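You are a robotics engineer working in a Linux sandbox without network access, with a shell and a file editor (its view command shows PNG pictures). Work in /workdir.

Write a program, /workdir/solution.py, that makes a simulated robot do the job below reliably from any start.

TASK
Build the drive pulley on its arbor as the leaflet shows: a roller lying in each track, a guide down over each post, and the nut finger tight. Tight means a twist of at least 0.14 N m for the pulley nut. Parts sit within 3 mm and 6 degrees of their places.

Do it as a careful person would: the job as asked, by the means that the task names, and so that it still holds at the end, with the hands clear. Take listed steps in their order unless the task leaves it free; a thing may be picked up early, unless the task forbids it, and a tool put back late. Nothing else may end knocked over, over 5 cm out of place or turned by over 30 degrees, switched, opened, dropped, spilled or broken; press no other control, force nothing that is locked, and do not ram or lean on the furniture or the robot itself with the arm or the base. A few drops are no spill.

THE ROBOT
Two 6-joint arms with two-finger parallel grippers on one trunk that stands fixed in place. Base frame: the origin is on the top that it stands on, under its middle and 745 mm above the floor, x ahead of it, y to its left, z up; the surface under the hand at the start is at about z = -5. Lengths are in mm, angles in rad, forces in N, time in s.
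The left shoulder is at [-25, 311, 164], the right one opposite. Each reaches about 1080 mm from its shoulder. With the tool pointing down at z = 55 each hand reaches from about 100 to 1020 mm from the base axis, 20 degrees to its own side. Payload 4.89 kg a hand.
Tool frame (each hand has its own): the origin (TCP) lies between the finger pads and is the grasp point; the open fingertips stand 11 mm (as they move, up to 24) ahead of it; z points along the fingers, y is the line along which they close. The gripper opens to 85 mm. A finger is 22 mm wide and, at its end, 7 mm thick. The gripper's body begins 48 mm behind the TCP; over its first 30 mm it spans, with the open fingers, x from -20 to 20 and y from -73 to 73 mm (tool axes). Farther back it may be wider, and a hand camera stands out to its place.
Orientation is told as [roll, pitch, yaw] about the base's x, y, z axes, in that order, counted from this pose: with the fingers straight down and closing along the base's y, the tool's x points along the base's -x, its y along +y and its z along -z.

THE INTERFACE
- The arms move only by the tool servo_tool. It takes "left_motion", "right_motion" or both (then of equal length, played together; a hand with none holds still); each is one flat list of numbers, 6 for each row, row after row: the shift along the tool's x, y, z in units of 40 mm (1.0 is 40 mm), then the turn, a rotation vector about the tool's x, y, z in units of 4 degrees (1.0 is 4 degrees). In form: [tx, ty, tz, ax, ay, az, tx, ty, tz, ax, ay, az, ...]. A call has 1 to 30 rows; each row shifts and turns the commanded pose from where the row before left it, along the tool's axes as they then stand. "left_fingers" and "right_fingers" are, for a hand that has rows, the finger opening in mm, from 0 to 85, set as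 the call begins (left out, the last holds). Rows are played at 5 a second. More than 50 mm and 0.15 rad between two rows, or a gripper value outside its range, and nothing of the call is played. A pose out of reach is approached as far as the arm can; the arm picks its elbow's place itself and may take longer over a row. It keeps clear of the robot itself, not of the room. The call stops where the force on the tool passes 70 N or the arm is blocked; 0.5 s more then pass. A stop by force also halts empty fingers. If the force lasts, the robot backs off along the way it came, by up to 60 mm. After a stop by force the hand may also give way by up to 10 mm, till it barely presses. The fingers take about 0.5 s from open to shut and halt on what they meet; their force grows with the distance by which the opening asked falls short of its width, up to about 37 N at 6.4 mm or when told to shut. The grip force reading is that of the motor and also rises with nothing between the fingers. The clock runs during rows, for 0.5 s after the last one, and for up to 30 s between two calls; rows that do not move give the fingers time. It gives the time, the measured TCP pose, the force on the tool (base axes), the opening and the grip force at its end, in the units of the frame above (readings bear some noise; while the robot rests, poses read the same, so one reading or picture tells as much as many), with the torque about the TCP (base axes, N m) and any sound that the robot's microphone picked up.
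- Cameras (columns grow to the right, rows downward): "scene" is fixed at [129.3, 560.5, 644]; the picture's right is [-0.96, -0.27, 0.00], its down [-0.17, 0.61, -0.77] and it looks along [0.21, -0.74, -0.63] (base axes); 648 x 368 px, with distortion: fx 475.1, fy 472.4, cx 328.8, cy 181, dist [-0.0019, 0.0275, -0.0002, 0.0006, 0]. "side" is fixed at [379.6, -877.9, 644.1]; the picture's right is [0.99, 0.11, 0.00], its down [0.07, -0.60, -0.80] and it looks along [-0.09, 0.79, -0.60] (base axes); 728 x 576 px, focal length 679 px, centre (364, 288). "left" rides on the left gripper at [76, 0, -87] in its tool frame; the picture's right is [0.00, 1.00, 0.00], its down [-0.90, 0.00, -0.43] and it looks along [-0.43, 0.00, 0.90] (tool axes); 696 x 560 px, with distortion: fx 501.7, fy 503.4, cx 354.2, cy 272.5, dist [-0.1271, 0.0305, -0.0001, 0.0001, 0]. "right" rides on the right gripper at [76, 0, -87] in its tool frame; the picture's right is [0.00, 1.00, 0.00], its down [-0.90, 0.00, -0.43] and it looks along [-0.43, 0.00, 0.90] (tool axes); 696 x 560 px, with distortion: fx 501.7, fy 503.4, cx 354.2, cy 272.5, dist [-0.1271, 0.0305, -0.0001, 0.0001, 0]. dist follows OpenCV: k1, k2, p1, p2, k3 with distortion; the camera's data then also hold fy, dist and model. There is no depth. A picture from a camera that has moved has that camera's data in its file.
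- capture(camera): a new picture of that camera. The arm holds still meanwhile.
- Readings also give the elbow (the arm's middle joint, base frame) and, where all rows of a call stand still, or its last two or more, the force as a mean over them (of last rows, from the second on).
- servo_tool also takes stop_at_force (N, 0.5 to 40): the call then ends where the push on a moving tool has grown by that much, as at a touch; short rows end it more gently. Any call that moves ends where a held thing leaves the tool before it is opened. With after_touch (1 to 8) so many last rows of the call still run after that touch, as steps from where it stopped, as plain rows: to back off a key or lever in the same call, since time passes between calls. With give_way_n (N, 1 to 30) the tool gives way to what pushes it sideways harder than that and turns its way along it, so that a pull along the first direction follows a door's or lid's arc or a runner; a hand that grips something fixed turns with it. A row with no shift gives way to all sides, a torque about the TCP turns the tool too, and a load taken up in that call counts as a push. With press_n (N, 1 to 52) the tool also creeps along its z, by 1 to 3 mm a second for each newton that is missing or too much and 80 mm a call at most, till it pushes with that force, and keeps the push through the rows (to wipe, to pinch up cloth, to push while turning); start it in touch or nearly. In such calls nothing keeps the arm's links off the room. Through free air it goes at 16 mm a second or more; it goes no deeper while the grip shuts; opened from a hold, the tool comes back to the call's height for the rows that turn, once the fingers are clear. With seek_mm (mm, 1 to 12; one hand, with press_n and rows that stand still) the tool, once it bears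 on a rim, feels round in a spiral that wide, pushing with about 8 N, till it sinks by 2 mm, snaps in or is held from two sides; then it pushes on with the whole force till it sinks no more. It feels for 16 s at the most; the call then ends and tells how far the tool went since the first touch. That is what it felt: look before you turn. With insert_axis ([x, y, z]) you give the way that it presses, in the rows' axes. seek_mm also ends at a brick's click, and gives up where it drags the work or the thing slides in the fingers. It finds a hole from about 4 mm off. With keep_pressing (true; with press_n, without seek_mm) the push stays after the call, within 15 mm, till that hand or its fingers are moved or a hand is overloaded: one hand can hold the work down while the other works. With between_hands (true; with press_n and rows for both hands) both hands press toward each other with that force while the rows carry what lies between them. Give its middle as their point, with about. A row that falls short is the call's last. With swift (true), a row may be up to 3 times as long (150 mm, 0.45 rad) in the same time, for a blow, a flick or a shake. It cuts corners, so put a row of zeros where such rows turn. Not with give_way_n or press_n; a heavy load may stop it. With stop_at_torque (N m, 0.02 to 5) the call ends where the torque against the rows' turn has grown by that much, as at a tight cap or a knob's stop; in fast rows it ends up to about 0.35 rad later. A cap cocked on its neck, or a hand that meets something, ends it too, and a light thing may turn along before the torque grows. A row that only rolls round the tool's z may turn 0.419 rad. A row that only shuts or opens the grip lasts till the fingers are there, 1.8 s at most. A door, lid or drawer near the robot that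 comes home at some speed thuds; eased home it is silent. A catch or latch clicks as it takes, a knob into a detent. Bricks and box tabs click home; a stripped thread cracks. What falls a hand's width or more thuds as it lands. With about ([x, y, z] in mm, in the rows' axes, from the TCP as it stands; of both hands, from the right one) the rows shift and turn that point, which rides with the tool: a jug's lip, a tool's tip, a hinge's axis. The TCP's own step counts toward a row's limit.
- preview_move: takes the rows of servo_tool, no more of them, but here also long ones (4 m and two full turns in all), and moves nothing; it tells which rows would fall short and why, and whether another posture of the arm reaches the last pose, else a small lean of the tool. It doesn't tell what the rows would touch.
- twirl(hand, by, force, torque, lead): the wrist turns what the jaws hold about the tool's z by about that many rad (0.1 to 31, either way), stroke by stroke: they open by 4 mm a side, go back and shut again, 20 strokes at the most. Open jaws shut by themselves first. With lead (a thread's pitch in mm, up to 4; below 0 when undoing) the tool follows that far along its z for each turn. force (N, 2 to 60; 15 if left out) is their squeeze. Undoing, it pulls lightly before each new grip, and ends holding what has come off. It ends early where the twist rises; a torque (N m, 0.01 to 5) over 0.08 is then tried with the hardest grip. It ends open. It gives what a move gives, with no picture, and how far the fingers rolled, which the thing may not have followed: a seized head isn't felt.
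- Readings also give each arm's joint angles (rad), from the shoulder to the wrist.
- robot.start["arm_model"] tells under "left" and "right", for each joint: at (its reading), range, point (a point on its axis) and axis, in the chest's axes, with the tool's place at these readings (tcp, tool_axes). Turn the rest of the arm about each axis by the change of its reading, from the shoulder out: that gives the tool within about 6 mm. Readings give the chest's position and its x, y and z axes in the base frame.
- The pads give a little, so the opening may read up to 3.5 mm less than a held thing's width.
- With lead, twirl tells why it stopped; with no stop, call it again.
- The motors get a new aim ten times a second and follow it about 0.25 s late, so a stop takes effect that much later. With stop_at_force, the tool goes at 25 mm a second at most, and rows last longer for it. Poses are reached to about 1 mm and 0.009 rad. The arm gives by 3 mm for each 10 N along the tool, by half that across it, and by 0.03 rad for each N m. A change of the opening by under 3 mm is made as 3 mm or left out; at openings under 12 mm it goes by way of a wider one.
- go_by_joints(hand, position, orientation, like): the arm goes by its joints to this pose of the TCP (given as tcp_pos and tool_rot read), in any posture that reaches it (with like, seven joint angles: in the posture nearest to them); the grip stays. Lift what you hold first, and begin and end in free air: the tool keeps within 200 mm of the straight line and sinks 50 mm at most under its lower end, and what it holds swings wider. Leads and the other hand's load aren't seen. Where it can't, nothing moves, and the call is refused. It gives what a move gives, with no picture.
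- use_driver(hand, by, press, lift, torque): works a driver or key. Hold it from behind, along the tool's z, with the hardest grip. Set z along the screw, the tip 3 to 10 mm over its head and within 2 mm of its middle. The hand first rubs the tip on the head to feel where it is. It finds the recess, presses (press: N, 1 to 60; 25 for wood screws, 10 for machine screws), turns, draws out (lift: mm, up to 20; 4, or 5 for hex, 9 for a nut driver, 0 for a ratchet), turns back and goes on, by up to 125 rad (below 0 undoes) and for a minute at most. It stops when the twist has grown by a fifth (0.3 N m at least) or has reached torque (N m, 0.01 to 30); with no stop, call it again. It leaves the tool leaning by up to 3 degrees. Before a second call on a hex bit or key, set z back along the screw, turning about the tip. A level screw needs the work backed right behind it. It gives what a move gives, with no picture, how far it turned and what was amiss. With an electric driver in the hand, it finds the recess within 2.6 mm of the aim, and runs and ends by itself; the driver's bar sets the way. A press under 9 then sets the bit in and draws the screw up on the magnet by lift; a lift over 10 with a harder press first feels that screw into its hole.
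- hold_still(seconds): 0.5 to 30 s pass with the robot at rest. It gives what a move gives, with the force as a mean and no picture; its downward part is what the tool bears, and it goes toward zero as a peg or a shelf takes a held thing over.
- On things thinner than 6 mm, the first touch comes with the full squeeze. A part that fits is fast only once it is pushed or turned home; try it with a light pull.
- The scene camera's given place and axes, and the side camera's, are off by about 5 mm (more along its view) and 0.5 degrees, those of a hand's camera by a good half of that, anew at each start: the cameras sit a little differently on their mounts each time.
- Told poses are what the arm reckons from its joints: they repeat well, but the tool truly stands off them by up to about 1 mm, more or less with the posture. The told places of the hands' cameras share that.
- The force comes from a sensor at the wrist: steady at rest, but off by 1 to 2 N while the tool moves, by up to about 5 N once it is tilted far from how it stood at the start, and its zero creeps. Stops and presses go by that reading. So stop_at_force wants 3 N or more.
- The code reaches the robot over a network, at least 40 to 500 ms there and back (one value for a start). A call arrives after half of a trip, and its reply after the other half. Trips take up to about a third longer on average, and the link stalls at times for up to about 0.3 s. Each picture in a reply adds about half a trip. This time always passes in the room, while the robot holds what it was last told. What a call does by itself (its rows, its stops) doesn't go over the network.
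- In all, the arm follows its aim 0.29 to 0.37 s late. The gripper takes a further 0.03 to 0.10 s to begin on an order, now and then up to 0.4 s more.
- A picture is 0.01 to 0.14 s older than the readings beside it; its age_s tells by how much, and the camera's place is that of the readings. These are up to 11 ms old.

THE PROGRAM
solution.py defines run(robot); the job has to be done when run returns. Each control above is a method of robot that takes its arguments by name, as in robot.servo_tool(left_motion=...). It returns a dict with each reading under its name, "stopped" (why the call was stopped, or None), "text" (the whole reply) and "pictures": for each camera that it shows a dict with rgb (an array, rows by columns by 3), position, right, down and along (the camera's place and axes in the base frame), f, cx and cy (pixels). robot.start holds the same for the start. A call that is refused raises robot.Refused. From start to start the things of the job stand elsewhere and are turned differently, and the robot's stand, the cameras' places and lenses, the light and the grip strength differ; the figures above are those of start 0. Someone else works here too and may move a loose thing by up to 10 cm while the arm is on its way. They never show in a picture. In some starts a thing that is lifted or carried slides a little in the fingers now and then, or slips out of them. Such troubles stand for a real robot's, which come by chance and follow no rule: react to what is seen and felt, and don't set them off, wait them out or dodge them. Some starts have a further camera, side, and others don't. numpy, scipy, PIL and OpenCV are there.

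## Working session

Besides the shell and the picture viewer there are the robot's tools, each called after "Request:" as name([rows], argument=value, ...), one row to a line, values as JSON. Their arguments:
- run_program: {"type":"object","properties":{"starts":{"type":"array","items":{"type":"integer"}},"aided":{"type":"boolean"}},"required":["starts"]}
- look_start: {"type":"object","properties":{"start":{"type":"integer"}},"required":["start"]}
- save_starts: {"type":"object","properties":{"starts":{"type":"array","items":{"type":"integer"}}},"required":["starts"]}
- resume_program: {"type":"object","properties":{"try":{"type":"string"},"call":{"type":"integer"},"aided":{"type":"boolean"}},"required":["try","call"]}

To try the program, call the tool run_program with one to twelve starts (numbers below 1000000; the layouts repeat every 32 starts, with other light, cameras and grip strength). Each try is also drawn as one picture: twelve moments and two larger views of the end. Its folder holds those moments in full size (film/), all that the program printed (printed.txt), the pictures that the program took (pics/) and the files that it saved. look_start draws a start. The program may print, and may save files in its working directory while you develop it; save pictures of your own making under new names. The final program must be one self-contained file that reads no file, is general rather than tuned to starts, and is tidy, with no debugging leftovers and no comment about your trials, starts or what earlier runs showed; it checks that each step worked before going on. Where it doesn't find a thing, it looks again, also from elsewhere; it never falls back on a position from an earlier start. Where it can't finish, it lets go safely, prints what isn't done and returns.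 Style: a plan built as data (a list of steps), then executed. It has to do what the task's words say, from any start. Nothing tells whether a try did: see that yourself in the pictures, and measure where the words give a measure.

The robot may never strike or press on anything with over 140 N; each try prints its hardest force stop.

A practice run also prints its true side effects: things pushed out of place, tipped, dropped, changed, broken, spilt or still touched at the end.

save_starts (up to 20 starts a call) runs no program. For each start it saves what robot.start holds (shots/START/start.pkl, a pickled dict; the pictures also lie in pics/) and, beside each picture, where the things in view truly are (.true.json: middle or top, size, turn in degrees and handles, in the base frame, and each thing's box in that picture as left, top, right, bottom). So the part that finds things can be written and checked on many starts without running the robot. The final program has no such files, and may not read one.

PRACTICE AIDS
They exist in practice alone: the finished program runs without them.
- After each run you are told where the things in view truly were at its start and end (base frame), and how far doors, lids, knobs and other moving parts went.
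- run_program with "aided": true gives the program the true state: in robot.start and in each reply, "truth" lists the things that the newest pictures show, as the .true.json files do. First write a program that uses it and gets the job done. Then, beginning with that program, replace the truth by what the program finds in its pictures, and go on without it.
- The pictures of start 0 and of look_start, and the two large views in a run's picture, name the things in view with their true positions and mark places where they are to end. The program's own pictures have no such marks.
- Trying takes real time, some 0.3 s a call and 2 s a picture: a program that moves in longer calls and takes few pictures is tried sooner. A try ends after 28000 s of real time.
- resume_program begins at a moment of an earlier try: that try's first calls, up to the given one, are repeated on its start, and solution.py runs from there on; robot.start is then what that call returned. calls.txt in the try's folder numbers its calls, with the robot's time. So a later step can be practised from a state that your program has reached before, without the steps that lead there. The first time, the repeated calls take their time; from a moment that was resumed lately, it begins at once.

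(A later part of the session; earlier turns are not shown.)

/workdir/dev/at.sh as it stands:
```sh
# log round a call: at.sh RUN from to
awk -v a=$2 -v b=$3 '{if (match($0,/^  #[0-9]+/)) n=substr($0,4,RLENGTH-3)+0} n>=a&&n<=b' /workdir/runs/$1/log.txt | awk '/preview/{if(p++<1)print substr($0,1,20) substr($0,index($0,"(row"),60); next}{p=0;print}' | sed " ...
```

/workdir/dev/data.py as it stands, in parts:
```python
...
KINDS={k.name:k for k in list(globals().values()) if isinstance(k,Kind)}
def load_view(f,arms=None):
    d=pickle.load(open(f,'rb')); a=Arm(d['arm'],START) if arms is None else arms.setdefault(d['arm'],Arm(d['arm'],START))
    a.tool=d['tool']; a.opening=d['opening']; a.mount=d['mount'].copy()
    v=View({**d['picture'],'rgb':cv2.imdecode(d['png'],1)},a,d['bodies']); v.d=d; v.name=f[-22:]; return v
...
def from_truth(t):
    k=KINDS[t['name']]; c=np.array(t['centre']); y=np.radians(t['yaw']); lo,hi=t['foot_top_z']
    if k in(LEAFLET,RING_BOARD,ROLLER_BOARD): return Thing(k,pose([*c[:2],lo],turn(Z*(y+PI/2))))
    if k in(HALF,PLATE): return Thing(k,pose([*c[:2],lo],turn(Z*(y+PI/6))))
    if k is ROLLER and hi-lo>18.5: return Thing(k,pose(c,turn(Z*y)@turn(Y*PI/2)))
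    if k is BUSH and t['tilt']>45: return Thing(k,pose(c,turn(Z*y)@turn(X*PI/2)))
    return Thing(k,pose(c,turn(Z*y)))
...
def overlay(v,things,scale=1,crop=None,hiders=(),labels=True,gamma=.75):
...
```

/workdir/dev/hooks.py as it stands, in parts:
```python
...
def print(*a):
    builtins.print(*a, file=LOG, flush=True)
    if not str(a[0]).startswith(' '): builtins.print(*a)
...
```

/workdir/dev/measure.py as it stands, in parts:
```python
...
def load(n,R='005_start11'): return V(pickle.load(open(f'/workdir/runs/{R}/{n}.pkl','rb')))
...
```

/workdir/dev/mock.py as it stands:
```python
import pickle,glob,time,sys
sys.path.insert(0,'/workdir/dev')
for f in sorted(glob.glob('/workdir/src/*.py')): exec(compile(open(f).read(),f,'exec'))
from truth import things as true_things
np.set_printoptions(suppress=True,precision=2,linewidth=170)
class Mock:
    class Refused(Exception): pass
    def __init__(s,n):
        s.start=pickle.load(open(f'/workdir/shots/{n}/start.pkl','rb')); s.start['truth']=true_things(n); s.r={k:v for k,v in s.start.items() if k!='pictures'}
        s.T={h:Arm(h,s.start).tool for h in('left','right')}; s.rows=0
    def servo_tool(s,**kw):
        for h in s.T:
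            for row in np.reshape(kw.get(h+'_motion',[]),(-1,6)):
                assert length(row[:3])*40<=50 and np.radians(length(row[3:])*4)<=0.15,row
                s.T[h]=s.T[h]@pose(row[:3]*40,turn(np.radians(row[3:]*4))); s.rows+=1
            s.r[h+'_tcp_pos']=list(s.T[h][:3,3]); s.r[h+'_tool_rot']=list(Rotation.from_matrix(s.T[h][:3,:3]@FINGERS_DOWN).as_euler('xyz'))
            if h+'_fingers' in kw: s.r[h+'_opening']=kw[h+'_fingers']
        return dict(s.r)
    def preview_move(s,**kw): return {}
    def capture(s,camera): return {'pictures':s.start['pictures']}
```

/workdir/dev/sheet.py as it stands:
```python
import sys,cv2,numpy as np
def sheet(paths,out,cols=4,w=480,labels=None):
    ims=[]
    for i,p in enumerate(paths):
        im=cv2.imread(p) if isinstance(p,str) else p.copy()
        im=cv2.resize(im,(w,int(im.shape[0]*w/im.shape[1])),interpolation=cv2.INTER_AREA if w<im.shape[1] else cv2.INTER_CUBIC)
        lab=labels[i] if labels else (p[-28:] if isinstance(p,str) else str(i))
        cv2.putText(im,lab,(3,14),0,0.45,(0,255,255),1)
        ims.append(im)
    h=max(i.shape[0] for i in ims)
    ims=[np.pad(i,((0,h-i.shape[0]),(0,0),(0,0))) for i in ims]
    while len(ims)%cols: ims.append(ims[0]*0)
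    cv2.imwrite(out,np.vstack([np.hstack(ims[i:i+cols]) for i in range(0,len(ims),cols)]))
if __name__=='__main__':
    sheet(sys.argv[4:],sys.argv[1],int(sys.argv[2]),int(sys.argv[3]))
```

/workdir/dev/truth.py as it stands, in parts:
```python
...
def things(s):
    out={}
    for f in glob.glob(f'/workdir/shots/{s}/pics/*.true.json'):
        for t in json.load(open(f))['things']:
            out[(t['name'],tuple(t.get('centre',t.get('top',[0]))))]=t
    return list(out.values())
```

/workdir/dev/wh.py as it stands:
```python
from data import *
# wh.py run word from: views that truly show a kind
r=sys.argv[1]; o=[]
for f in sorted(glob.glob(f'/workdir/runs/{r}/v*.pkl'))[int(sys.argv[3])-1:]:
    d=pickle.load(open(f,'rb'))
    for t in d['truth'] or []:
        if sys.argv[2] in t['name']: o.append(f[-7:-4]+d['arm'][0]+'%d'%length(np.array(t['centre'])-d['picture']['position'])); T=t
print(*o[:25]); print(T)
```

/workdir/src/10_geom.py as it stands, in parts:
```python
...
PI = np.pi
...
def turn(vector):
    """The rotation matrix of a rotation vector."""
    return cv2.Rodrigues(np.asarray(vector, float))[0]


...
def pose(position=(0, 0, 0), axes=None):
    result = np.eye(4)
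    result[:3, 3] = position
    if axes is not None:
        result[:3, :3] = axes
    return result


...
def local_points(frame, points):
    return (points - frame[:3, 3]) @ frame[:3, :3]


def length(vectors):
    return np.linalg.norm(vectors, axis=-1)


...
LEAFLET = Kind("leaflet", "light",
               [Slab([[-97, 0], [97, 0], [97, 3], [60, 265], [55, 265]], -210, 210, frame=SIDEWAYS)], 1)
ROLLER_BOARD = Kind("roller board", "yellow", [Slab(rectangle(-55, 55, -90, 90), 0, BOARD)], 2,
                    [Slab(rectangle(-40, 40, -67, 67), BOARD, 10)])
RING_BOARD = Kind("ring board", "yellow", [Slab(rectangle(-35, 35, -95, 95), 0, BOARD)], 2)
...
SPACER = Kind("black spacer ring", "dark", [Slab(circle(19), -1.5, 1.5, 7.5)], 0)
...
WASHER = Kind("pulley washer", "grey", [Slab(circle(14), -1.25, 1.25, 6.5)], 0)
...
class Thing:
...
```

```bash
cd /workdir/dev; sh at.sh 029_start23 100 182 190
```

```text
  #100 right 5 {'saf': 5.0} [310.6, -55.0, 50.0] F [1.2, 1.2, 1.2] o 37.9  5 : TOUCH 
 > sink True off goal [0.78 0.71 0.66]
  #101 right 3 {'right': 47.9} [310.5, -55.0, 50.0] F [0.3, 1.0, 0.4] o 48.4  
  #102 right 9  [310.0, -55.2, 136.3] F [0.0, 1.2, -0.5] o 48.4  
 > place
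  view 29 right mount
 > measure_stack arbor [-0.26  0.05  0.  ] 0.0
 > sits black spacer ring True m 0.88 c 0.83 off [-0.15  0.14  0.  ]
 > mount black spacer ring ==============================
  #105 right 7 {'right': 85.0} [366.3, -208.4, 155.7] F [-0.6, 0.6, 0.2] o 85.3  
  view 30 right fetch
 > study washer[ 375 -238   13]0.95 roller[ 171 -207    5]0.90 bush[ 340 -223   16]0.71 roller[ 416 -104    6]0.77 roller[ 462 -166    7]0.77 roller[ 184 -109    7]0.68
  #108 right 7 {'right': 36.0} [381.6, -219.3, 71.5] F [-0.1, 1.4, 0.4] o 36.4  
  view 31 right reach_for
 > locate steel bush [ 339.37 -223.62   15.7 ] up [-1.   -0.05 -0.08] 0.78
 > reach_for steel bush [ 339.2  -223.67   16.88] moved [-0.68 -0.35  0.48] [-3.  -0.5  0.2] foot 9.0 m 0.78 ('right', (17.4), 31, array([-0., -0., -1.]))
  #111 right 3 {'right': 31.0} [368.1, -218.4, 56.8] F [-0.3, 0.8, 0.0] o 31.6  
  #112 right 10 {'saf': 5.0} [356.4, -220.8, 39.2] F [-0.6, 1.3, 1.9] o 31.6  7 : TOUCH 
  #113 right 6  [386.2, -214.9, 79.0] F [-0.7, 0.8, 0.6] o 31.6  
! #113 v31 take: the fingers met something on their way to the steel bush
  #115 right 5 {'right': 85.0} [370.7, -223.7, 155.8] F [-0.5, 0.9, -0.2] o 85.3  
  view 32 right fetch
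 > study washer[ 374 -238   13]0.95 bush[ 339 -224   16]0.74 roller[ 462 -166    6]0.83 roller[ 234 -388    7]0.74
  #118 right 22  [146.3, -814.6, 353.4] F [0.3, 0.6, -0.3] o 85.3  
  #120 left 30 {'left': 36.0} [485.1, 41.4, 108.9] F [-0.2, -0.4, -0.9] o 36.4  
  #121 left 11 {'left': 36.0} [288.9, -229.5, 66.0] F [0.6, -0.3, 0.4] o 36.4  
  view 33 left reach_for
 > locate steel bush [ 339.46 -223.93   16.7 ] up [-0.74 -0.67 -0.  ] 0.60
  #124 left 27 {'left': 36.0} [297.9, -232.7, 72.8] F [0.2, -0.4, -0.1] o 36.4  
  view 34 left reach_for
 > locate steel bush [ 339.35 -224.01   16.72] up [-0.71 -0.7  -0.01] 0.71
 > reach_for steel bush [ 339.35 -224.01   16.77] moved [-0.09 -0.42  0.62] [-44.5  -5.3   0.6] foot 8.9 m 0.71 ('left', (15.2), 36, array([0., 0., 1.]))
  #127 left 3 {'left': 36.0} [309.7, -228.2, 56.9] F [0.3, -0.2, 0.6] o 36.4  
  #128 left 11 {'saf': 5.0} [327.9, -225.3, 33.2] F [-0.2, -1.4, 0.7] o 36.8  
  #129 left 3 {'left': 15.0} [327.9, -225.3, 33.1] F [-0.2, -0.1, 1.0] o 28.8  
  #130 left 3 {'left': 36.0} [327.9, -225.3, 33.1] F [-0.1, -0.8, 0.6] o 36.4  
  #131 left 6  [297.5, -229.4, 72.6] F [0.7, -0.3, -0.7] o 36.4  
! #131 v34 take: the fingers missed the steel bush
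  #133 left 5 {'left': 85.0} [307.9, -223.6, 155.5] F [0.3, -0.2, -0.1] o 85.3  
  view 35 left fetch
 > study washer[ 374 -233   13]0.95 bush[ 340 -219   17]0.74 roller[ 462 -166    6]0.81 roller[ 415 -104    6]0.79
  #136 left 12 {'left': 31.0} [381.8, -212.7, 72.0] F [-2.4, 0.9, -1.7] o 31.6  
  view 36 left reach_for
 > locate steel bush [ 340.07 -218.89   16.38] up [-0.88  0.48  0.03] 0.60
  #139 left 14 {'left': 31.0} [297.8, -223.2, 72.3] F [1.2, -0.7, 0.2] o 31.6  
  view 37 left reach_for
 > locate steel bush [ 339.88 -218.87   16.82] up [-1.    0.01  0.  ] 0.68
  #142 left 27 {'left': 31.0} [298.6, -226.0, 71.7] F [0.3, -0.1, 0.0] o 31.6  
  view 38 left reach_for
 > locate steel bush [ 339.9  -218.98   16.91] up [-0.91 -0.42 -0.  ] 0.68
 > reach_for steel bush [ 339.92 -218.96   16.93] moved [0.12 0.06 0.29] [-24.4  -3.7   0.3] foot 9.1 m 0.68 ('left', (20.6), 27, array([0., 0., 1.]))
  #145 left 5 {'left': 27.0} [307.5, -207.3, 52.9] F [0.7, 0.0, 1.4] o 27.6  
  #146 left 10 {'saf': 5.0} [326.8, -214.2, 31.7] F [-0.8, 0.0, 2.6] o 27.6  
  #147 left 3 {'left': 15.0} [326.9, -214.0, 31.6] F [0.9, 0.2, 1.5] o 22.0  
  #148 left 3  [326.9, -214.0, 61.3] F [1.2, -0.4, -0.1] o 22.0  
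 > take
  #150 left 20  [392.6, -109.1, 76.5] F [0.6, -0.4, 0.5] o 15.3  6 : the held thing left the tool 
! #150 v38 set_down:  6 : the held thing left the tool; the commanded pose is now the 
  #151 left 3 {'left': 15.3} [392.7, -109.1, 76.4] F [0.2, -0.5, 0.5] o 15.3  
  #152 left 7  [392.8, -109.0, 136.4] F [0.5, -0.1, 0.0] o 15.3  
  #154 left 8 {'left': 85.0} [296.0, -55.2, 140.6] F [0.1, -0.2, -0.3] o 85.3  
  view 39 left mount
 > measure_stack arbor [-0.14 -0.68  0.  ] 0.0
 > sits steel bush False m 0.03 c 0.18 off [ 0.01 -0.62  0.  ]
  #157 left 9 {'left': 85.0} [338.1, -39.8, 160.4] F [-1.3, 0.5, -1.3] o 85.3  
  view 40 left fetch
 > study bush[ 357 -134    9]0.75 roller[ 183 -111    7]0.77 nut[206 -33   4]0.79 guide[434 -40   6]0.70
  #160 left 6 {'left': 85.0} [358.5, -142.9, 151.2] F [-0.9, 0.8, -0.6] o 85.3  
  view 41 left fetch
 > study washer[ 376 -235   13]0.88 bush[ 356 -134    8]0.71 nut[206 -33   4]0.83 roller[ 416 -105    6]0.75 guide[434 -39   5]0.59 roller[ 462 -167    7]0.46
  #163 left 19 {'left': 85.0} [355.9, -141.7, 101.3] F [-1.2, 0.4, 0.3] o 85.3  
  view 42 left reach_for
 > locate steel bush [ 356.24 -133.75    8.29] up [-1.   -0.03 -0.01] 0.81
  #166 left 15 {'left': 36.0} [357.0, -131.7, 83.3] F [-0.3, -0.1, -0.1] o 36.0  
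  view 43 left reach_for
 > locate steel bush [ 356.21 -133.74    8.17] up [-1.   -0.07  0.02] 0.70
  #169 left 8 {'left': 27.0} [310.1, -141.0, 66.9] F [0.9, -0.1, 0.6] o 27.2  
  view 44 left reach_for
 > locate steel bush [ 356.16 -133.83    8.53] up [-1.   -0.09 -0.02] 0.66
 > reach_for steel bush [ 356.19 -133.83    8.61] moved [-0.15 -0.24  1.09] [-5.1  0.1  0.2] foot 0.8 m 0.66 ('left', (29.0), 27, array([0., 0., 1.]))
  #172 left 3 {'left': 27.0} [323.1, -139.0, 51.4] F [0.3, -0.4, 0.5] o 27.2  
  #173 left 10 {'saf': 5.0} [337.4, -137.4, 33.9] F [0.5, -0.7, 1.4] o 27.2  8 : TOUCH 
  #174 left 6  [305.8, -142.1, 72.9] F [0.9, -0.6, 0.4] o 27.2  
! #174 v44 take: the fingers met something on their way to the steel bush
  #176 left 10 {'left': 85.0} [295.6, -55.9, 139.8] F [-0.5, -0.4, -0.5] o 85.3  
  view 45 left mount
 > measure_stack arbor [ 0.19 -0.38  0.  ] 0.0
 > sits steel bush False m 0.03 c 0.15 off [ 0.69 -0.54  0.  ]
  #179 left 7 {'left': 85.0} [387.9, -133.4, 146.8] F [-1.9, 0.9, -1.5] o 85.3  
  view 46 left fetch
 > study bush[ 357 -134    9]0.82 washer[ 376 -236   13]0.88 roller[ 415 -105    6]0.83 roller[ 462 -167    7]0.77
  #182 left 7 {'left': 85.0} [341.7, -133.7, 101.8] F [0.0, -0.1, 0.0] o 85.3  
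  view 47 left reach_for
 > locate steel bush [ 356.8  -133.99    7.13] up [-1.   -0.09  0.02] 0.67
```

```bash
cd /workdir/dev; cat vk.py; python vk.py 029_start23 bush 70 330 30 31 33 34 36 37 38 43 44 50 52 54; ls /tmp/a.png
```

```text
from data import *
# vk.py run kindword radius px n n ..: crops round the true place of the thing of that kind nearest the picture's middle, with what recognise finds
r=sys.argv[1]; word=sys.argv[2]; R=float(sys.argv[3]); px=int(sys.argv[4]); ims=[]; L=[]
for n in sys.argv[5:]:
    rr=r
    if ':' in n: rr,n=n.split(':'); rr=r.split('_')[0]+'_start'+rr
    v=load_view('/workdir/runs/%s/v%03d.pkl'%(rr,int(n)))
    th=[Thing(KINDS[k],F,0,f) for k,F,f in v.d['things']]
    if v.d['load']: th.append(Thing(KINDS[v.d['load'][0]],v.tool@v.d['load'][1]))
    aim=v.project(carry_points(v.tool,Z*(75 if v.d['tag']=='reach_for' else 25))) if v.d['tag'] in('reach_for','measure_hold') else v.centre
    ts=[t for t in v.d['truth'] or [] if word in t['name']] or [dict(centre=t.place,yaw=0,tilt=-1) for t in th if word in t.kind.name]
    t=min(ts,key=lambda t:length(v.project(np.array(t['centre']))-aim)); c=np.array(t['centre'])
    if v.d['tag'] in('fetch','survey','make_room'):
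        th=[x for x in th if x.seat or x.kind not in SMALL_PARTS+(RAIL,)]; th=th+recognise(SMALL_PARTS,v,v.d['table'],th)
    th=[x for x in th if x.kind is not LEAFLET and length(x.place-c)<R+x.kind.radius]
    ims.append(overlay(v,th,1.5,crop=(c,R,px),hiders=th)); L.append('%s %s %s y%d t%d'%(rr[9:],n,v.d['tag'][:5],t['yaw'],t['tilt']))
sheet(ims,'/tmp/a.png',min(len(ims),1500//px),px,L)
/tmp/a.png
```

View /tmp/a.png

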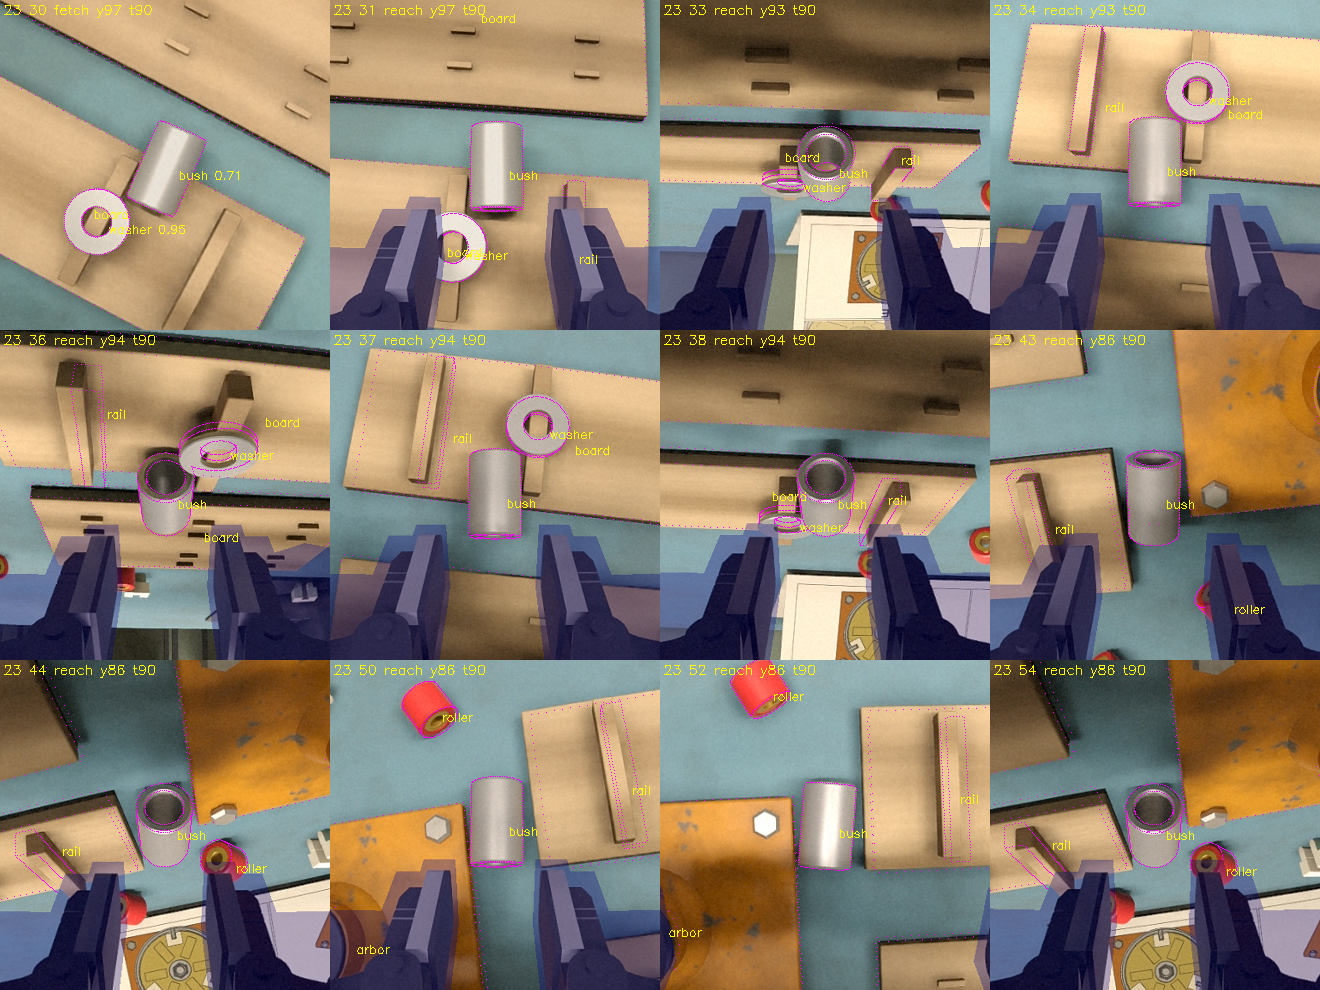

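```bash
cd /workdir/dev; sh at.sh 029_start23 182 235 150 | grep -v '^  #' ; cat ../src/40_fit.py
```

```text
  view 47 left reach_for
 > locate steel bush [ 356.8  -133.99    7.13] up [-1.   -0.09  0.02] 0.67
  view 48 left reach_for
 > locate steel bush [ 356.56 -133.83    8.43] up [-1.   -0.   -0.02] 0.58
  view 49 left reach_for
 > locate steel bush [ 356.4  -133.63    8.32] up [-0.82 -0.57  0.03] 0.65
  view 50 left reach_for
 > locate steel bush [ 356.42 -133.56    8.34] up [-0.79 -0.62  0.02] 0.73
 > reach_for steel bush [ 356.48 -133.6     8.75] moved [-0.15  0.43 -0.21] [-37.9   2.6  -0.1] foot 0.9 m 0.73 None
  view 51 left fetch
 > study washer[ 374 -236   13]0.89 roller[ 415 -105    7]0.78 roller[ 462 -167    7]0.76 bush[ 356 -134    9]0.60 guide[433 -39   6]0.61
  view 52 left reach_for
 > locate steel bush [ 356.16 -133.63    9.66] up [-1.   -0.08 -0.01] 0.87
  view 53 left reach_for
 > locate steel bush [ 356.03 -133.59    8.22] up [-0.99 -0.13  0.02] 0.74
  view 54 left reach_for
 > locate steel bush [ 356.   -133.73    9.09] up [-0.91  0.41 -0.02] 0.67
  view 55 left reach_for
 > locate steel bush [ 355.98 -133.78    8.97] up [-0.5   0.87 -0.02] 0.65
 > reach_for steel bush [ 356.07 -133.78    9.06] moved [ 0.11 -0.15  0.45] [60.  -3.9  0.3] foot 1.2 m 0.65 None
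  view 56 left fetch
 > study bush[ 357 -135    8]0.72 roller[ 183 -111    7]0.82 guide[434 -40   6]0.74 nut[206 -33   4]0.78 roller[ 416 -106    7]0.73
  view 57 left fetch
 > study guide[433 -40   6]0.84 roller[ 415 -105    7]0.82
  view 58 left fetch
 > study guide[434 -39   6]0.84 nut[206 -33   3]0.89 bush[ 357 -134    9]0.73 roller[ 415 -105    7]0.82
  view 59 left fetch
 > study bush[ 357 -134    9]0.88 washer[ 375 -235   13]0.90 guide[433 -39   6]0.81 roller[ 415 -105    7]0.84 roller[ 462 -167    7]0.81
  view 60 left reach_for
 > locate steel bush [ 356.73 -133.53    9.66] up [-0.99  0.15  0.03] 0.59
  view 61 left reach_for
 > locate steel bush [ 356.2  -133.54    8.82] up [-1.   -0.    0.02] 0.75
  view 62 left reach_for
 > locate steel bush [ 356.22 -133.46    7.66] up [-1.    0.1   0.02] 0.74
  view 63 left reach_for
 > locate steel bush [ 356.07 -133.68    8.87] up [-1.    0.04 -0.02] 0.66
 > reach_for steel bush [ 355.93 -133.7     9.24] moved [-0.59 -0.13  0.29] [ 2.  -0.1  0.2] foot 1.4 m 0.66 None
  view 64 left fetch
 > study washer[ 377 -235   14]0.83 bush[ 356 -134    8]0.71 roller[ 463 -167    6]0.79 roller[ 415 -106    6]0.78


# ---------------------------------------------------------------- fitting shapes to pictures

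def visible_edges(kind, eye, spacing):
    """Points and tangents on those edges of a kind that it doesn't hide itself, and that aren't seen end-on."""
    points, tangents = map(np.vstack, zip(*[part.edges(eye, spacing) for part in (*kind.slabs, *kind.wires)]))
    towards = unit(eye - points)
    rays = points[:, None] + towards[:, None] * np.geomspace(0.7, 1.5 * kind.radius, 20)[:, None]
    shown = (kind.distance(rays).min(1) > -0.2 - kind.radius / 400) & (abs(np.sum(towards * tangents, 1)) < 0.93)
    return points[shown], tangents[shown]


@cache
def rough_edges(kind, direction):
    return visible_edges(kind, 350 * unit(np.array(direction)), kind.radius / 18 + 1)


def outline(thing, view, relief=None):
    """Points and tangents, in the thing's frame, on its edges; with a relief, only those that nothing covers."""
    spacing = max(1.6 / view.scale(thing.place), thing.kind.radius / 28)
    points, tangents = visible_edges(thing.kind, local_points(thing.frame, view.eye), spacing)
    if relief is None:
        return points, tangents
    placed = carry_points(thing.frame, points)
    shown = view.shows(placed) & (view.at(relief, view.project(placed)) < placed[:, 2] + 1.5)
    return points[shown], tangents[shown]


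def drawn(frame, view, points, tangents):
    """An outline's pixels and their normals."""
    pixels, ahead = view.project(carry_points(frame, np.array([points, points + 0.2 * tangents])))
    return pixels, unit(ahead - pixels)[:, ::-1] * [1, -1]


def nearest_edges(view, pixels, normals, reach):
    """How far along each normal the likeliest edge lies, and how far it can be trusted."""
    steps = np.arange(-np.ceil(reach) - 1, reach + 1.6, 0.5)
    lines = pixels[:, None] + normals[:, None] * steps[:, None]
    profile = np.mean([cv2.remap(view.smooth, np.float32(lines + aside * normals[:, None, ::-1] * [1, -1]), None,
                                 cv2.INTER_CUBIC, borderMode=cv2.BORDER_REPLICATE) for aside in (-1, 0, 1)], axis=0)
    slope = length(profile[:, 2:] - profile[:, :-2]) / np.sqrt(profile.mean((1, 2)) + 10)[:, None]
    before, here, after, steps = slope[:, :-2], slope[:, 1:-1], slope[:, 2:], steps[2:-2]
    merit = np.sqrt(here) * ((here > before) & (here >= after)) * np.exp(-(steps / reach) ** 2)
    best = np.arange(len(pixels)), merit.argmax(1)
    bend = np.minimum(before[best] - 2 * here[best] + after[best], -1e-6)
    offsets = steps[best[1]] + np.clip(0.25 * (before[best] - after[best]) / bend, -0.5, 0.5)
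    return offsets, (merit[best] > 0) * np.clip(here[best] - 0.25, 0, 1)


def fit(thing, views, freedoms, reach=2.0, hiders=(), arm=None):
    """The thing, moved till its edges lie on those in the pictures.

    Each row of `freedoms` is a twist by which the thing may well be off, and edges are sought within `reach`
    millimetres. With `arm`, the mount of that arm's camera is fitted as well."""
    reliefs = [view.relief(hiders) for view in views]
    spreads = MOUNT_SPREAD if arm else np.zeros((0, 6))
    start = arm.mount if arm else None
    amounts = np.zeros(len(freedoms) + len(spreads))
    found = Thing(thing.kind, thing.frame)
    for count, share in enumerate((1, 1, 0.7, 0.5, 0.3, 0.2, 0, 0)):
        if count in (0, 3):
            outlines = [outline(found, view, relief) for view, relief in zip(views, reliefs)]
        matrix, wanted = np.eye(len(amounts)), -amounts
        for view, (points, tangents) in zip(views, outlines):
            if len(points) < 8:
                continue
            pixels, normals = drawn(found.frame, view, points, tangents)
            span = max(1.6, share * reach * view.scale(found.place))
            offsets, trust = nearest_edges(view, pixels, normals, span)
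            moved = [view.project(carry_points(nudged(found.frame, 0.01 * twist), points)) for twist in freedoms]
            moved += [view.project(carry_points(found.frame, points), arm.mount + 0.01 * spread)
                      if view.arm is arm else pixels for spread in spreads]
            slopes = np.sum((moved - pixels) * normals, -1) / 0.01
            weights = trust / (1 + (2.5 * offsets / span) ** 2) ** 2 / span ** 2
            matrix += slopes * weights @ slopes.T
            wanted += slopes * weights @ offsets
        amounts = amounts + np.linalg.solve(matrix, wanted)
        found.frame = nudged(thing.frame, amounts[:len(freedoms)] @ freedoms)
        if arm:
            arm.mount = start + amounts[len(freedoms):] @ spreads
    return found


MOUNT_SPREAD = np.diag([3, 3, 6, 0.01, 0.01, 0.01])
ANYHOW = np.diag([10, 10, 10, 0.3, 0.3, 0.3])
ON_LEVEL, UPRIGHT = ANYHOW[[0, 1, 5]], ANYHOW[[0, 1, 2, 5]]
ROUGHLY_LEVEL, MAYBE_LEANING = UPRIGHT * [1, 1, 0.15, 1, 1, 1], ANYHOW * [1, 1, 0.15, 0.1, 0.1, 1]
```

```bash
cd /workdir/dev; sh at.sh 029_start39 400 440 170; ./py wh.py 029_start39 guide 100
```

```text
  #400 left 27  [321.4, 725.7, 350.7] F [-0.1, -0.4, -0.3] o 84.7  
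  #402 right 26 {'right': 34.0} [575.4, -192.6, 78.7] F [0.2, -0.9, 0.4] o 34.3  
  view 87 right reach_for
 > locate nylon guide [ 574.7  -192.74    3.47] up [-0.02 -0.01  1.  ] 0.86
 > reach_for nylon guide [ 574.57 -192.52    3.24] moved [-0.19 -0.18 -0.41] [-0.6  1.   0.1] foot 0.5 m 0.86 ('right', (1.5), 34, True)
  #405 right 3 {'right': 34.0} [575.2, -192.8, 59.4] F [-0.3, -0.5, 0.0] o 34.3  
  #406 right 10 {'saf': 5.0} [575.2, -192.9, 29.6] F [0.2, -0.7, -0.2] o 34.3  
  #407 right 3 {'right': 13.0} [575.2, -192.9, 29.6] F [-0.4, -0.3, -0.1] o 20.1  
  #408 right 3  [575.4, -193.5, 59.7] F [-0.1, -1.0, -0.7] o 20.1  
 > take
 > fetch
  #410 right 15  [486.7, -111.1, 142.7] F [-0.5, -0.8, -0.4] o 13.3  9 : the held thing left the tool {'heard': 'thud'}
! #410 v87 place:  9 : the held thing left the tool; the commanded pose is now the
  #411 right 3 {'right': 13.3} [486.8, -110.9, 142.6] F [-0.2, -0.8, -0.4] o 13.3  
  #412 right 7  [486.4, -110.9, 202.7] F [0.4, -0.5, -1.5] o 13.3  
  #414 right 7 {'right': 85.0} [377.2, -63.9, 156.8] F [0.5, -0.4, -0.2] o 85.3  
  view 88 right mount
 > measure_stack arbor [ 0.52 -0.69  0.  ] 0.0 pulley half [ 0.39 -0.86  0.  ] -0.0 ramp plate [ 0.33 -0.7   0.  ] -0.7
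 > sits nylon guide False m 0.13 c 0.02 off [ 0.17 -0.6   0.  ]
  #417 right 7 {'right': 85.0} [409.1, -45.1, 158.1] F [-2.2, -0.3, 0.9] o 85.3  
  view 89 right fetch
 > study guide[ 230 -210    3]0.51
  #420 right 7 {'right': 85.0} [408.9, -127.8, 152.9] F [0.0, -0.3, -0.6] o 85.3  
  view 90 right fetch
 > study nut[436  72   1]0.91
  #423 right 15 {'right': 85.0} [460.0, -77.1, 153.1] F [-0.6, -1.2, -0.2] o 85.3  
  view 91 right fetch
 > study nut[436  72   1]0.82
  #426 right 11 {'right': 85.0} [199.8, -209.5, 141.2] F [-1.1, 0.0, 0.1] o 85.3  
  view 92 right fetch
 > study guide[ 232 -210    3]0.85
  #429 right 7 {'right': 85.0} [247.9, -209.8, 95.7] F [-0.3, -0.9, -0.8] o 85.3  
  view 93 right reach_for
 > locate nylon guide [ 232.3  -209.88    3.76] up [0.03 0.   1.  ] 0.74
  #432 right 26 {'right': 34.0} [232.7, -209.5, 79.8] F [0.4, -0.3, -1.0] o 34.3  
  view 94 right reach_for
 > locate nylon guide [ 231.97 -209.86    3.32] up [ 0.01 -0.02  1.  ] 0.84
 > reach_for nylon guide [ 231.9  -209.79    3.32] moved [-0.29 -0.01  0.3 ] [-0.   0.7 -0.3] foot 0.6 m 0.84 ('right', (0.8), 34, True)
  #435 right 3 {'right': 34.0} [232.1, -210.2, 59.3] F [0.0, -1.0, 0.0] o 34.3  
  #436 right 10 {'saf': 5.0} [232.0, -210.5, 29.5] F [0.1, 0.2, 0.4] o 34.3  
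  #437 right 3 {'right': 13.0} [232.0, -210.5, 29.5] F [0.0, -0.1, 0.9] o 20.1  
  #438 right 3  [231.9, -210.3, 60.0] F [0.8, -1.1, -0.6] o 20.1  
 > take
 > fetch
  #440 right 21  [378.1, -49.0, 141.7] F [0.2, -0.5, -0.3] o 20.1  
  view 95 right measure_hold
 > measure_hold [-0.14  0.06  0.  ] [-0.   0.   0.5]
 > measure_stack arbor [0.4  0.17 0.  ] 0.0 pulley half [0.65 0.18 0.  ] -0.1 ramp plate [0.22 0.21 0.  ] 0.4
100r236 100r284 100r193 101r260 101r306 101r237 102r396 102r466 102r400 103r541 103r553 103r513 104r519 104r526 104r528 105r436 105r481 105r467 106r487 106r562 106r519 107r507 107r589 107r501 108r446
{'name': 'nylon guide', 'centre': [450.0, -62.0, 65.0], 'size': [16.0, 20.0, 17.0], 'yaw': 20.0, 'tilt': 0, 'foot_top_z': [57.0, 74.0]}
```

```bash
cd /workdir/dev; cat > cr.py <<'E'
from data import *
# cr.py run x,y,z R px n n ..: crops round a place
r=sys.argv[1]; c=np.array(eval(sys.argv[2]),float); R=float(sys.argv[3]); px=int(sys.argv[4]); ims=[]; L=[]
for n in sys.argv[5:]:
    v=load_view('/workdir/runs/%s/v%03d.pkl'%(r,int(n)))
    th=[Thing(KINDS[k],F,0,f) for k,F,f in v.d['things']]
    th=[x for x in th if x.kind is not LEAFLET and length(x.place-c)<R+x.kind.radius]
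    ims.append(overlay(v,th,1.5,crop=(c,R,px),hiders=th,labels=False)); L.append('%s %s %s'%(r[9:],n,v.d['tag'][:5]))
sheet(ims,'/tmp/a.png',min(len(ims),1500//px),px,L)
E
./py cr.py 029_start39 370,-114,11 70 330 88 89 90 91 92 101 104 105; grep -n guide ../runs/029_start39/*.txt | grep -v log.txt | head -5; ls ../runs/029_start39 | grep -v pkl
```

```text
../runs/029_start39/printed.txt:4:! #599 v139 fetch: no nylon guide was found within reach
../runs/029_start39/printed.txt:5:! #755 v184 fetch: no nylon guide was found within reach
../runs/029_start39/printed.txt:6:Could not push a guide down over post 3: no nylon guide was found within reach.
../runs/029_start39/printed.txt:7:Not done: push a guide down over post 3; put the washer on; screw the nut on finger tight; clear the hands away and check the pulley.
calls.txt
film
film.png
log.txt
pics
printed.txt
solution.py
```

View /tmp/a.png

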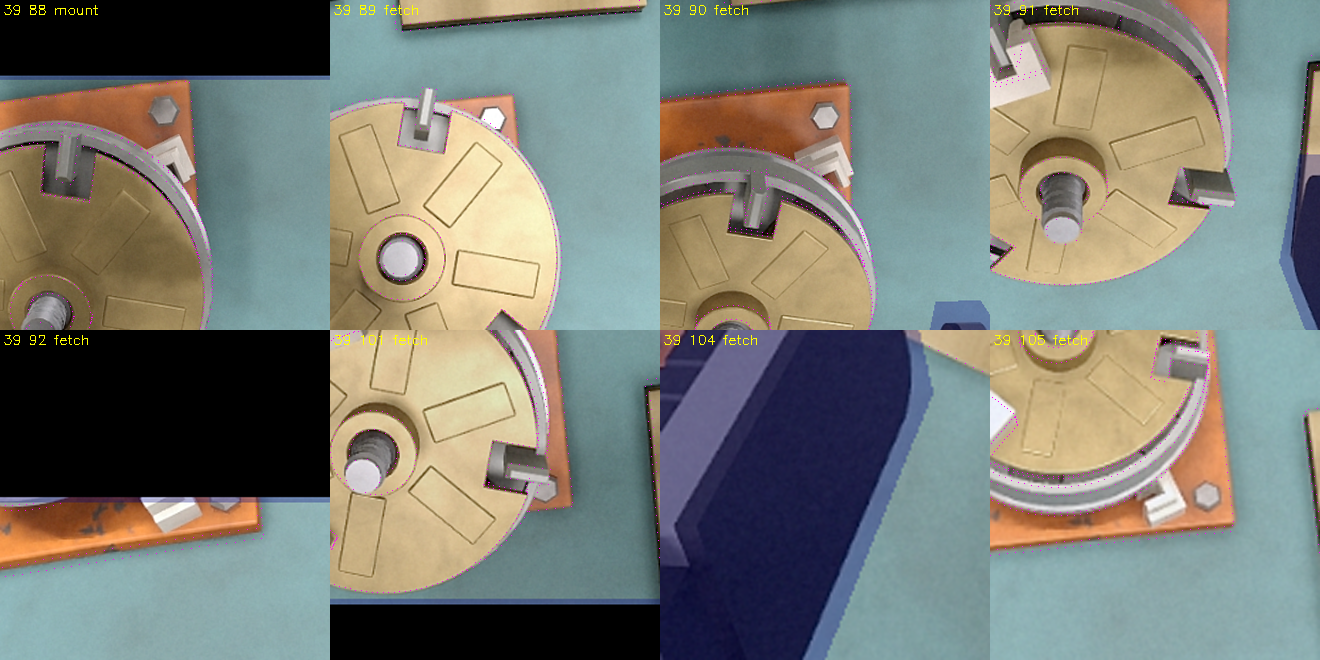

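```bash
cd /workdir/dev; cat truth.py | head -20; cat > t.py <<'E'
from data import *
from truth import things
for s in list(range(0,32)):
    ts=things(s)
    ts=list(ts.values()) if isinstance(ts,dict) else ts
    b=[from_truth(t) for t in ts if t['name']==RING_BOARD.name]
    if not b: continue
    print(s,[(t['name'][:8],local_points(b[0].frame,np.array(t['centre'],float)).round().tolist()) for t in ts if t['name'] in (SPACER.name,WASHER.name)])
E
./py t.py
```

```text
import json,glob
def things(s):
    out={}
    for f in glob.glob(f'/workdir/shots/{s}/pics/*.true.json'):
        for t in json.load(open(f))['things']:
            out[(t['name'],tuple(t.get('centre',t.get('top',[0]))))]=t
    return list(out.values())
3 [('black sp', [1.0, 59.0, 20.0]), ('pulley w', [0.0, 10.0, 20.0])]
4 [('black sp', [1.0, 61.0, 19.0]), ('pulley w', [0.0, 10.0, 19.0])]
7 [('black sp', [0.0, 61.0, 20.0]), ('pulley w', [0.0, 10.0, 19.0])]
```

```bash
cd /workdir/dev; cat > t.py <<'E'
from data import *
from truth import things
for s in list(range(0,32)):
    ts=things(s); o=[]
    for t in ts:
        if 'board' in t['name'] and min(t['size'][:2])<80:
            F=pose([*t['centre'][:2],t['foot_top_z'][0]],turn(Z*(np.radians(t['yaw'])+PI/2)))
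            o+=[local_points(F,np.array(u['centre'],float)).round().astype(int).tolist() for u in sorted(ts,key=lambda u:u['name']) if u['name'] in (SPACER.name,WASHER.name)]
    print(s,o,end='; ')
E
./py t.py
```

```text
0 []; 1 []; 2 []; 3 [[1, 59, 20], [0, 10, 20]]; 4 [[1, 61, 19], [0, 10, 19]]; 5 []; 6 []; 7 [[0, 61, 20], [0, 10, 19]]; 8 []; 9 []; 10 []; 11 []; 12 []; 13 []; 14 []; 15 []; 16 []; 17 []; 18 []; 19 []; 20 []; 21 []; 22 [
```

```bash
cd /workdir/dev; cat > t.py <<'E'
from data import *
for r in sorted(glob.glob('/workdir/runs/02[579]_*')):
    fs=sorted(glob.glob(r+'/v*.pkl'))
    if len(fs)<26: continue
    d=pickle.load(open(fs[24],'rb'))
    b=[F for k,F,f in d['things'] if k==RING_BOARD.name]
    print(r[-11:],[(k[7:10],*local_points(b[0],F[:3,3]).round().astype(int).tolist()) for k,F,f in sorted(d['things'],key=lambda t:t[0]) if k in(SPACER.name,WASHER.name)] if b else None, len([F for k,F,f in d['things'] if k==ROLLER_BOARD.name]))
E
./py t.py
```

```text
025_start11 [('pac', -1, -58, 17), ('was', 0, -11, 16)] 1
025_start14 [('pac', 2, 61, 17), ('was', 0, 11, 16)] 1
025_start15 [('pac', -2, -62, 17), ('was', 0, -11, 17)] 1
025_start20 [('pac', 1, -58, 16), ('was', 0, -11, 16)] 1
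025_start23 [('pac', 1, 61, 17), ('was', -1, 11, 16)] 1
025_start24 [('pac', -1, 62, 16), ('was', -2, 11, 15)] 1
025_start25 [('pac', 3, 59, 16), ('was', 0, 11, 16)] 1
025_start28 [('pac', 4, 63, 16), ('was', -1, 11, 16)] 1
025_start30 [('pac', 4, 59, 17), ('was', -1, 11, 16)] 1
/025_start4 [('pac', 1, 57, 17), ('was', 0, 11, 16)] 1
/025_start7 [('pac', 3, 62, 16), ('was', 0, 11, 15)] 1
/025_start8 [('pac', 1, 58, 18), ('was', 0, 11, 16)] 1
027_start15 [('pac', -1, -60, 19), ('was', 0, -11, 18)] 1
027_start16 [('pac', 2, 59, 17), ('was', 0, 11, 16)] 1
027_start17 [('pac', 3, 61, 16), ('was', 0, 11, 16)] 1
027_start18 [('pac', -1, -58, 18), ('was', -1, -7, 16)] 1
027_start19 [('pac', -2, -61, 17), ('was', 1, -8, 16)] 1
027_start22 [('pac', -1, -60, 18), ('was', 3, -10, 17)] 1
027_start23 [('pac', 2, 61, 17), ('was', -1, 11, 16)] 1
027_start26 [('pac', -1, 58, 17), ('was', -1, 7, 16)] 1
027_start27 [('pac', 1, 58, 16), ('was', 0, 11, 16)] 1
027_start29 [('pac', 4, 61, 15), ('was', 0, 11, 15)] 1
027_start31 [('pac', 1, 62, 17), ('was', -3, 14, 16)] 1
/027_start8 [('pac', 0, 58, 18), ('was', 0, 11, 16)] 1
029_start15 [('pac', -5, -56, 10), ('was', 0, -11, 16)] 1
029_start18 [('pac', -1, -58, 17), ('was', 0, -7, 16)] 1
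029_start23 [('pac', 1, 61, 17), ('was', -1, 11, 16)] 1
029_start39 [('pac', -2, 59, 17), ('was', -2, 8, 16)] 1
029_start41 [('pac', -1, 62, 17), ('was', -4, 11, 16)] 1
029_start43 [('pac', -5, -58, 11), ('was', 0, -11, 17)] 1
029_start44 [('pac', -3, 56, 10), ('was', 0, 11, 16)] 1
029_start52 [('pac', -7, -56, 10), ('was', 2, -13, 10)] 0
029_start57 [('pac', 7, 56, 10), ('was', -2, 13, 9)] 1
029_start60 [('pac', 1, 57, 10), ('was', 0, 14, 16)] 1
029_start65 [('pac', 2, 55, 11), ('was', -3, 6, 9)] 1
/029_start8 [('pac', 1, 58, 17), ('was', 0, 12, 9)] 1
```

```bash
cd /workdir/dev; cp ../solution.py ../bak/v6dev.py; cat ../src/*.py > ../bak/v6.py; sh at.sh 029_start41 192 222 170; echo; sh at.sh 029_start43 112 150 170 | grep -v 'F \['
```

```text
  #192 left 3 {'left': 20.1} [363.3, -65.4, 85.3] F [0.2, 0.1, 0.2] o 20.0  
  #193 left 7  [363.1, -65.2, 150.6] F [0.8, 0.0, 0.0] o 20.0  
 > place
  view 45 left mount
 > measure_stack arbor [-0.04  0.11  0.  ] 0.0 pulley half [-0.04  0.17  0.  ] 0.0
 > sits roller weight True m 0.84 c 0.92 off [0.17 0.01 0.  ]
 > mount roller weight ==============================
  #196 left 30 {'left': 85.0} [557.5, -308.6, 143.8] F [-0.9, -0.3, 0.4] o 85.3  
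  #197 left 5 {'left': 85.0} [572.5, -335.2, 143.4] F [-0.5, -0.5, 0.8] o 85.3  
  view 46 left fetch
 > study washer[ 469 -251    6]0.92 roller[ 603 -334    6]0.85
  #200 left 5 {'left': 31.0} [587.2, -334.3, 81.5] F [-0.1, -0.2, 1.3] o 31.6  
  view 47 left reach_for
 > locate roller weight [ 602.81 -334.29    6.04] up [-1.    0.02  0.  ] 0.88
 > reach_for roller weight [ 602.81 -334.33    6.01] moved [ 0.01  0.08 -0.02] [-0.1  1.4  0.3] foot 0.2 m 0.88 ('left', (1.2), 31, True)
  #203 left 3 {'left': 31.0} [593.9, -334.9, 62.1] F [-0.1, 0.0, 1.0] o 31.6  
  #204 left 10 {'saf': 5.0} [601.1, -334.4, 33.0] F [0.3, -0.1, 0.4] o 31.6  
  #205 left 3 {'left': 10.0} [601.1, -334.4, 33.1] F [0.4, 0.0, 0.3] o 16.8  
  #206 left 3  [600.8, -334.0, 62.7] F [-0.1, -0.2, 0.2] o 16.8  
 > take
 > fetch
! #206 v47 place: there is no way to bring the roller weight to its seat
  #208 left 22  [291.3, 92.4, 83.1] F [0.9, 0.0, 0.1] o 16.8  
  view 48 left measure_hold
 > measure_hold [-0.01  0.   -0.  ] [-0.   0.   0.1]
  #210 left 2  [291.2, 92.4, 57.0] F [0.3, 0.0, 0.3] o 16.8  
  #211 left 12 {'saf': 4.0} [291.3, 92.2, 32.9] F [0.3, 0.1, 0.3] o 16.8  11 : TOUCH 
  #212 left 3 {'left': 28.8} [291.3, 92.2, 32.9] F [0.1, 0.0, 0.0] o 29.3  
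  #213 left 6  [290.9, 92.7, 83.3] F [0.1, -0.3, 0.0] o 29.3  
 > set_down
  #215 left 8 {'left': 85.0} [275.5, 60.2, 144.7] F [0.0, 0.0, 0.0] o 84.7  
  view 49 left fetch
 > study roller[214 -14   5]0.88 roller[291  91   5]0.87 nut[377  49   3]0.83
  #218 left 8 {'left': 31.0} [291.0, 94.6, 82.5] F [0.1, 0.0, 0.3] o 31.3  
  view 50 left reach_for
 > locate roller weight [291.37  90.52   6.27] up [-1.    0.01 -0.01] 0.89
 > reach_for roller weight [291.47  90.5    6.18] moved [ 0.03 -0.05  0.85] [0.4 0.  1. ] foot 0.4 m 0.89 ('left', (0.1), 31, True)
  #221 left 3 {'left': 31.0} [291.4, 94.7, 63.4] F [0.1, 0.2, 0.6] o 31.3  
  #222 left 10 {'saf': 5.0} [291.5, 94.4, 33.5] F [0.6, -0.5, 0.7] o 31.3  

  view 32 right measure_hold
 > measure_hold [ 0.8   0.01 -1.05] [0.1 0.  0.1]
  view 33 right measure_hold
 > measure_hold [-0.71  0.06  0.93] [0.5 0.  0.4]
  view 34 right measure_hold
 > measure_hold [ 0.55 -0.   -0.73] [-0.1  0.  -0. ]
  view 35 right measure_hold
 > measure_hold [ 0.03 -0.06 -0.04] [-0.7  0.  -0.6]
  view 36 right measure_hold
 > measure_hold [ 0.12  0.1  -0.16] [1.  0.  0.8]
  view 37 right measure_hold
 > measure_hold [ 0.41 -0.02 -0.54] [-0.2 -0.  -0.2]
! #132 v37 set_down: there is no free spot for the roller weight
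  view 38 right measure_hold
 > measure_hold [ 0.65 -0.07 -0.86] [-1.1 -0.  -0.8]
  view 39 right measure_hold
 > measure_hold [-0.72  0.07  0.94] [ 1.  -0.   0.8]
  view 40 right measure_hold
 > measure_hold [-0.93  0.02  1.22] [-0.1  0.  -0.1]
  view 41 right measure_hold
 > measure_hold [ 0. -0. -0.] [-0.  0.  0.]
  view 42 right measure_hold
 > measure_hold [-0.14 -0.14  0.19] [-2.4  0.  -1.8]
  view 43 right measure_hold
 > measure_hold [ 0.69  0.12 -0.92] [1.6 0.  1.2]
```

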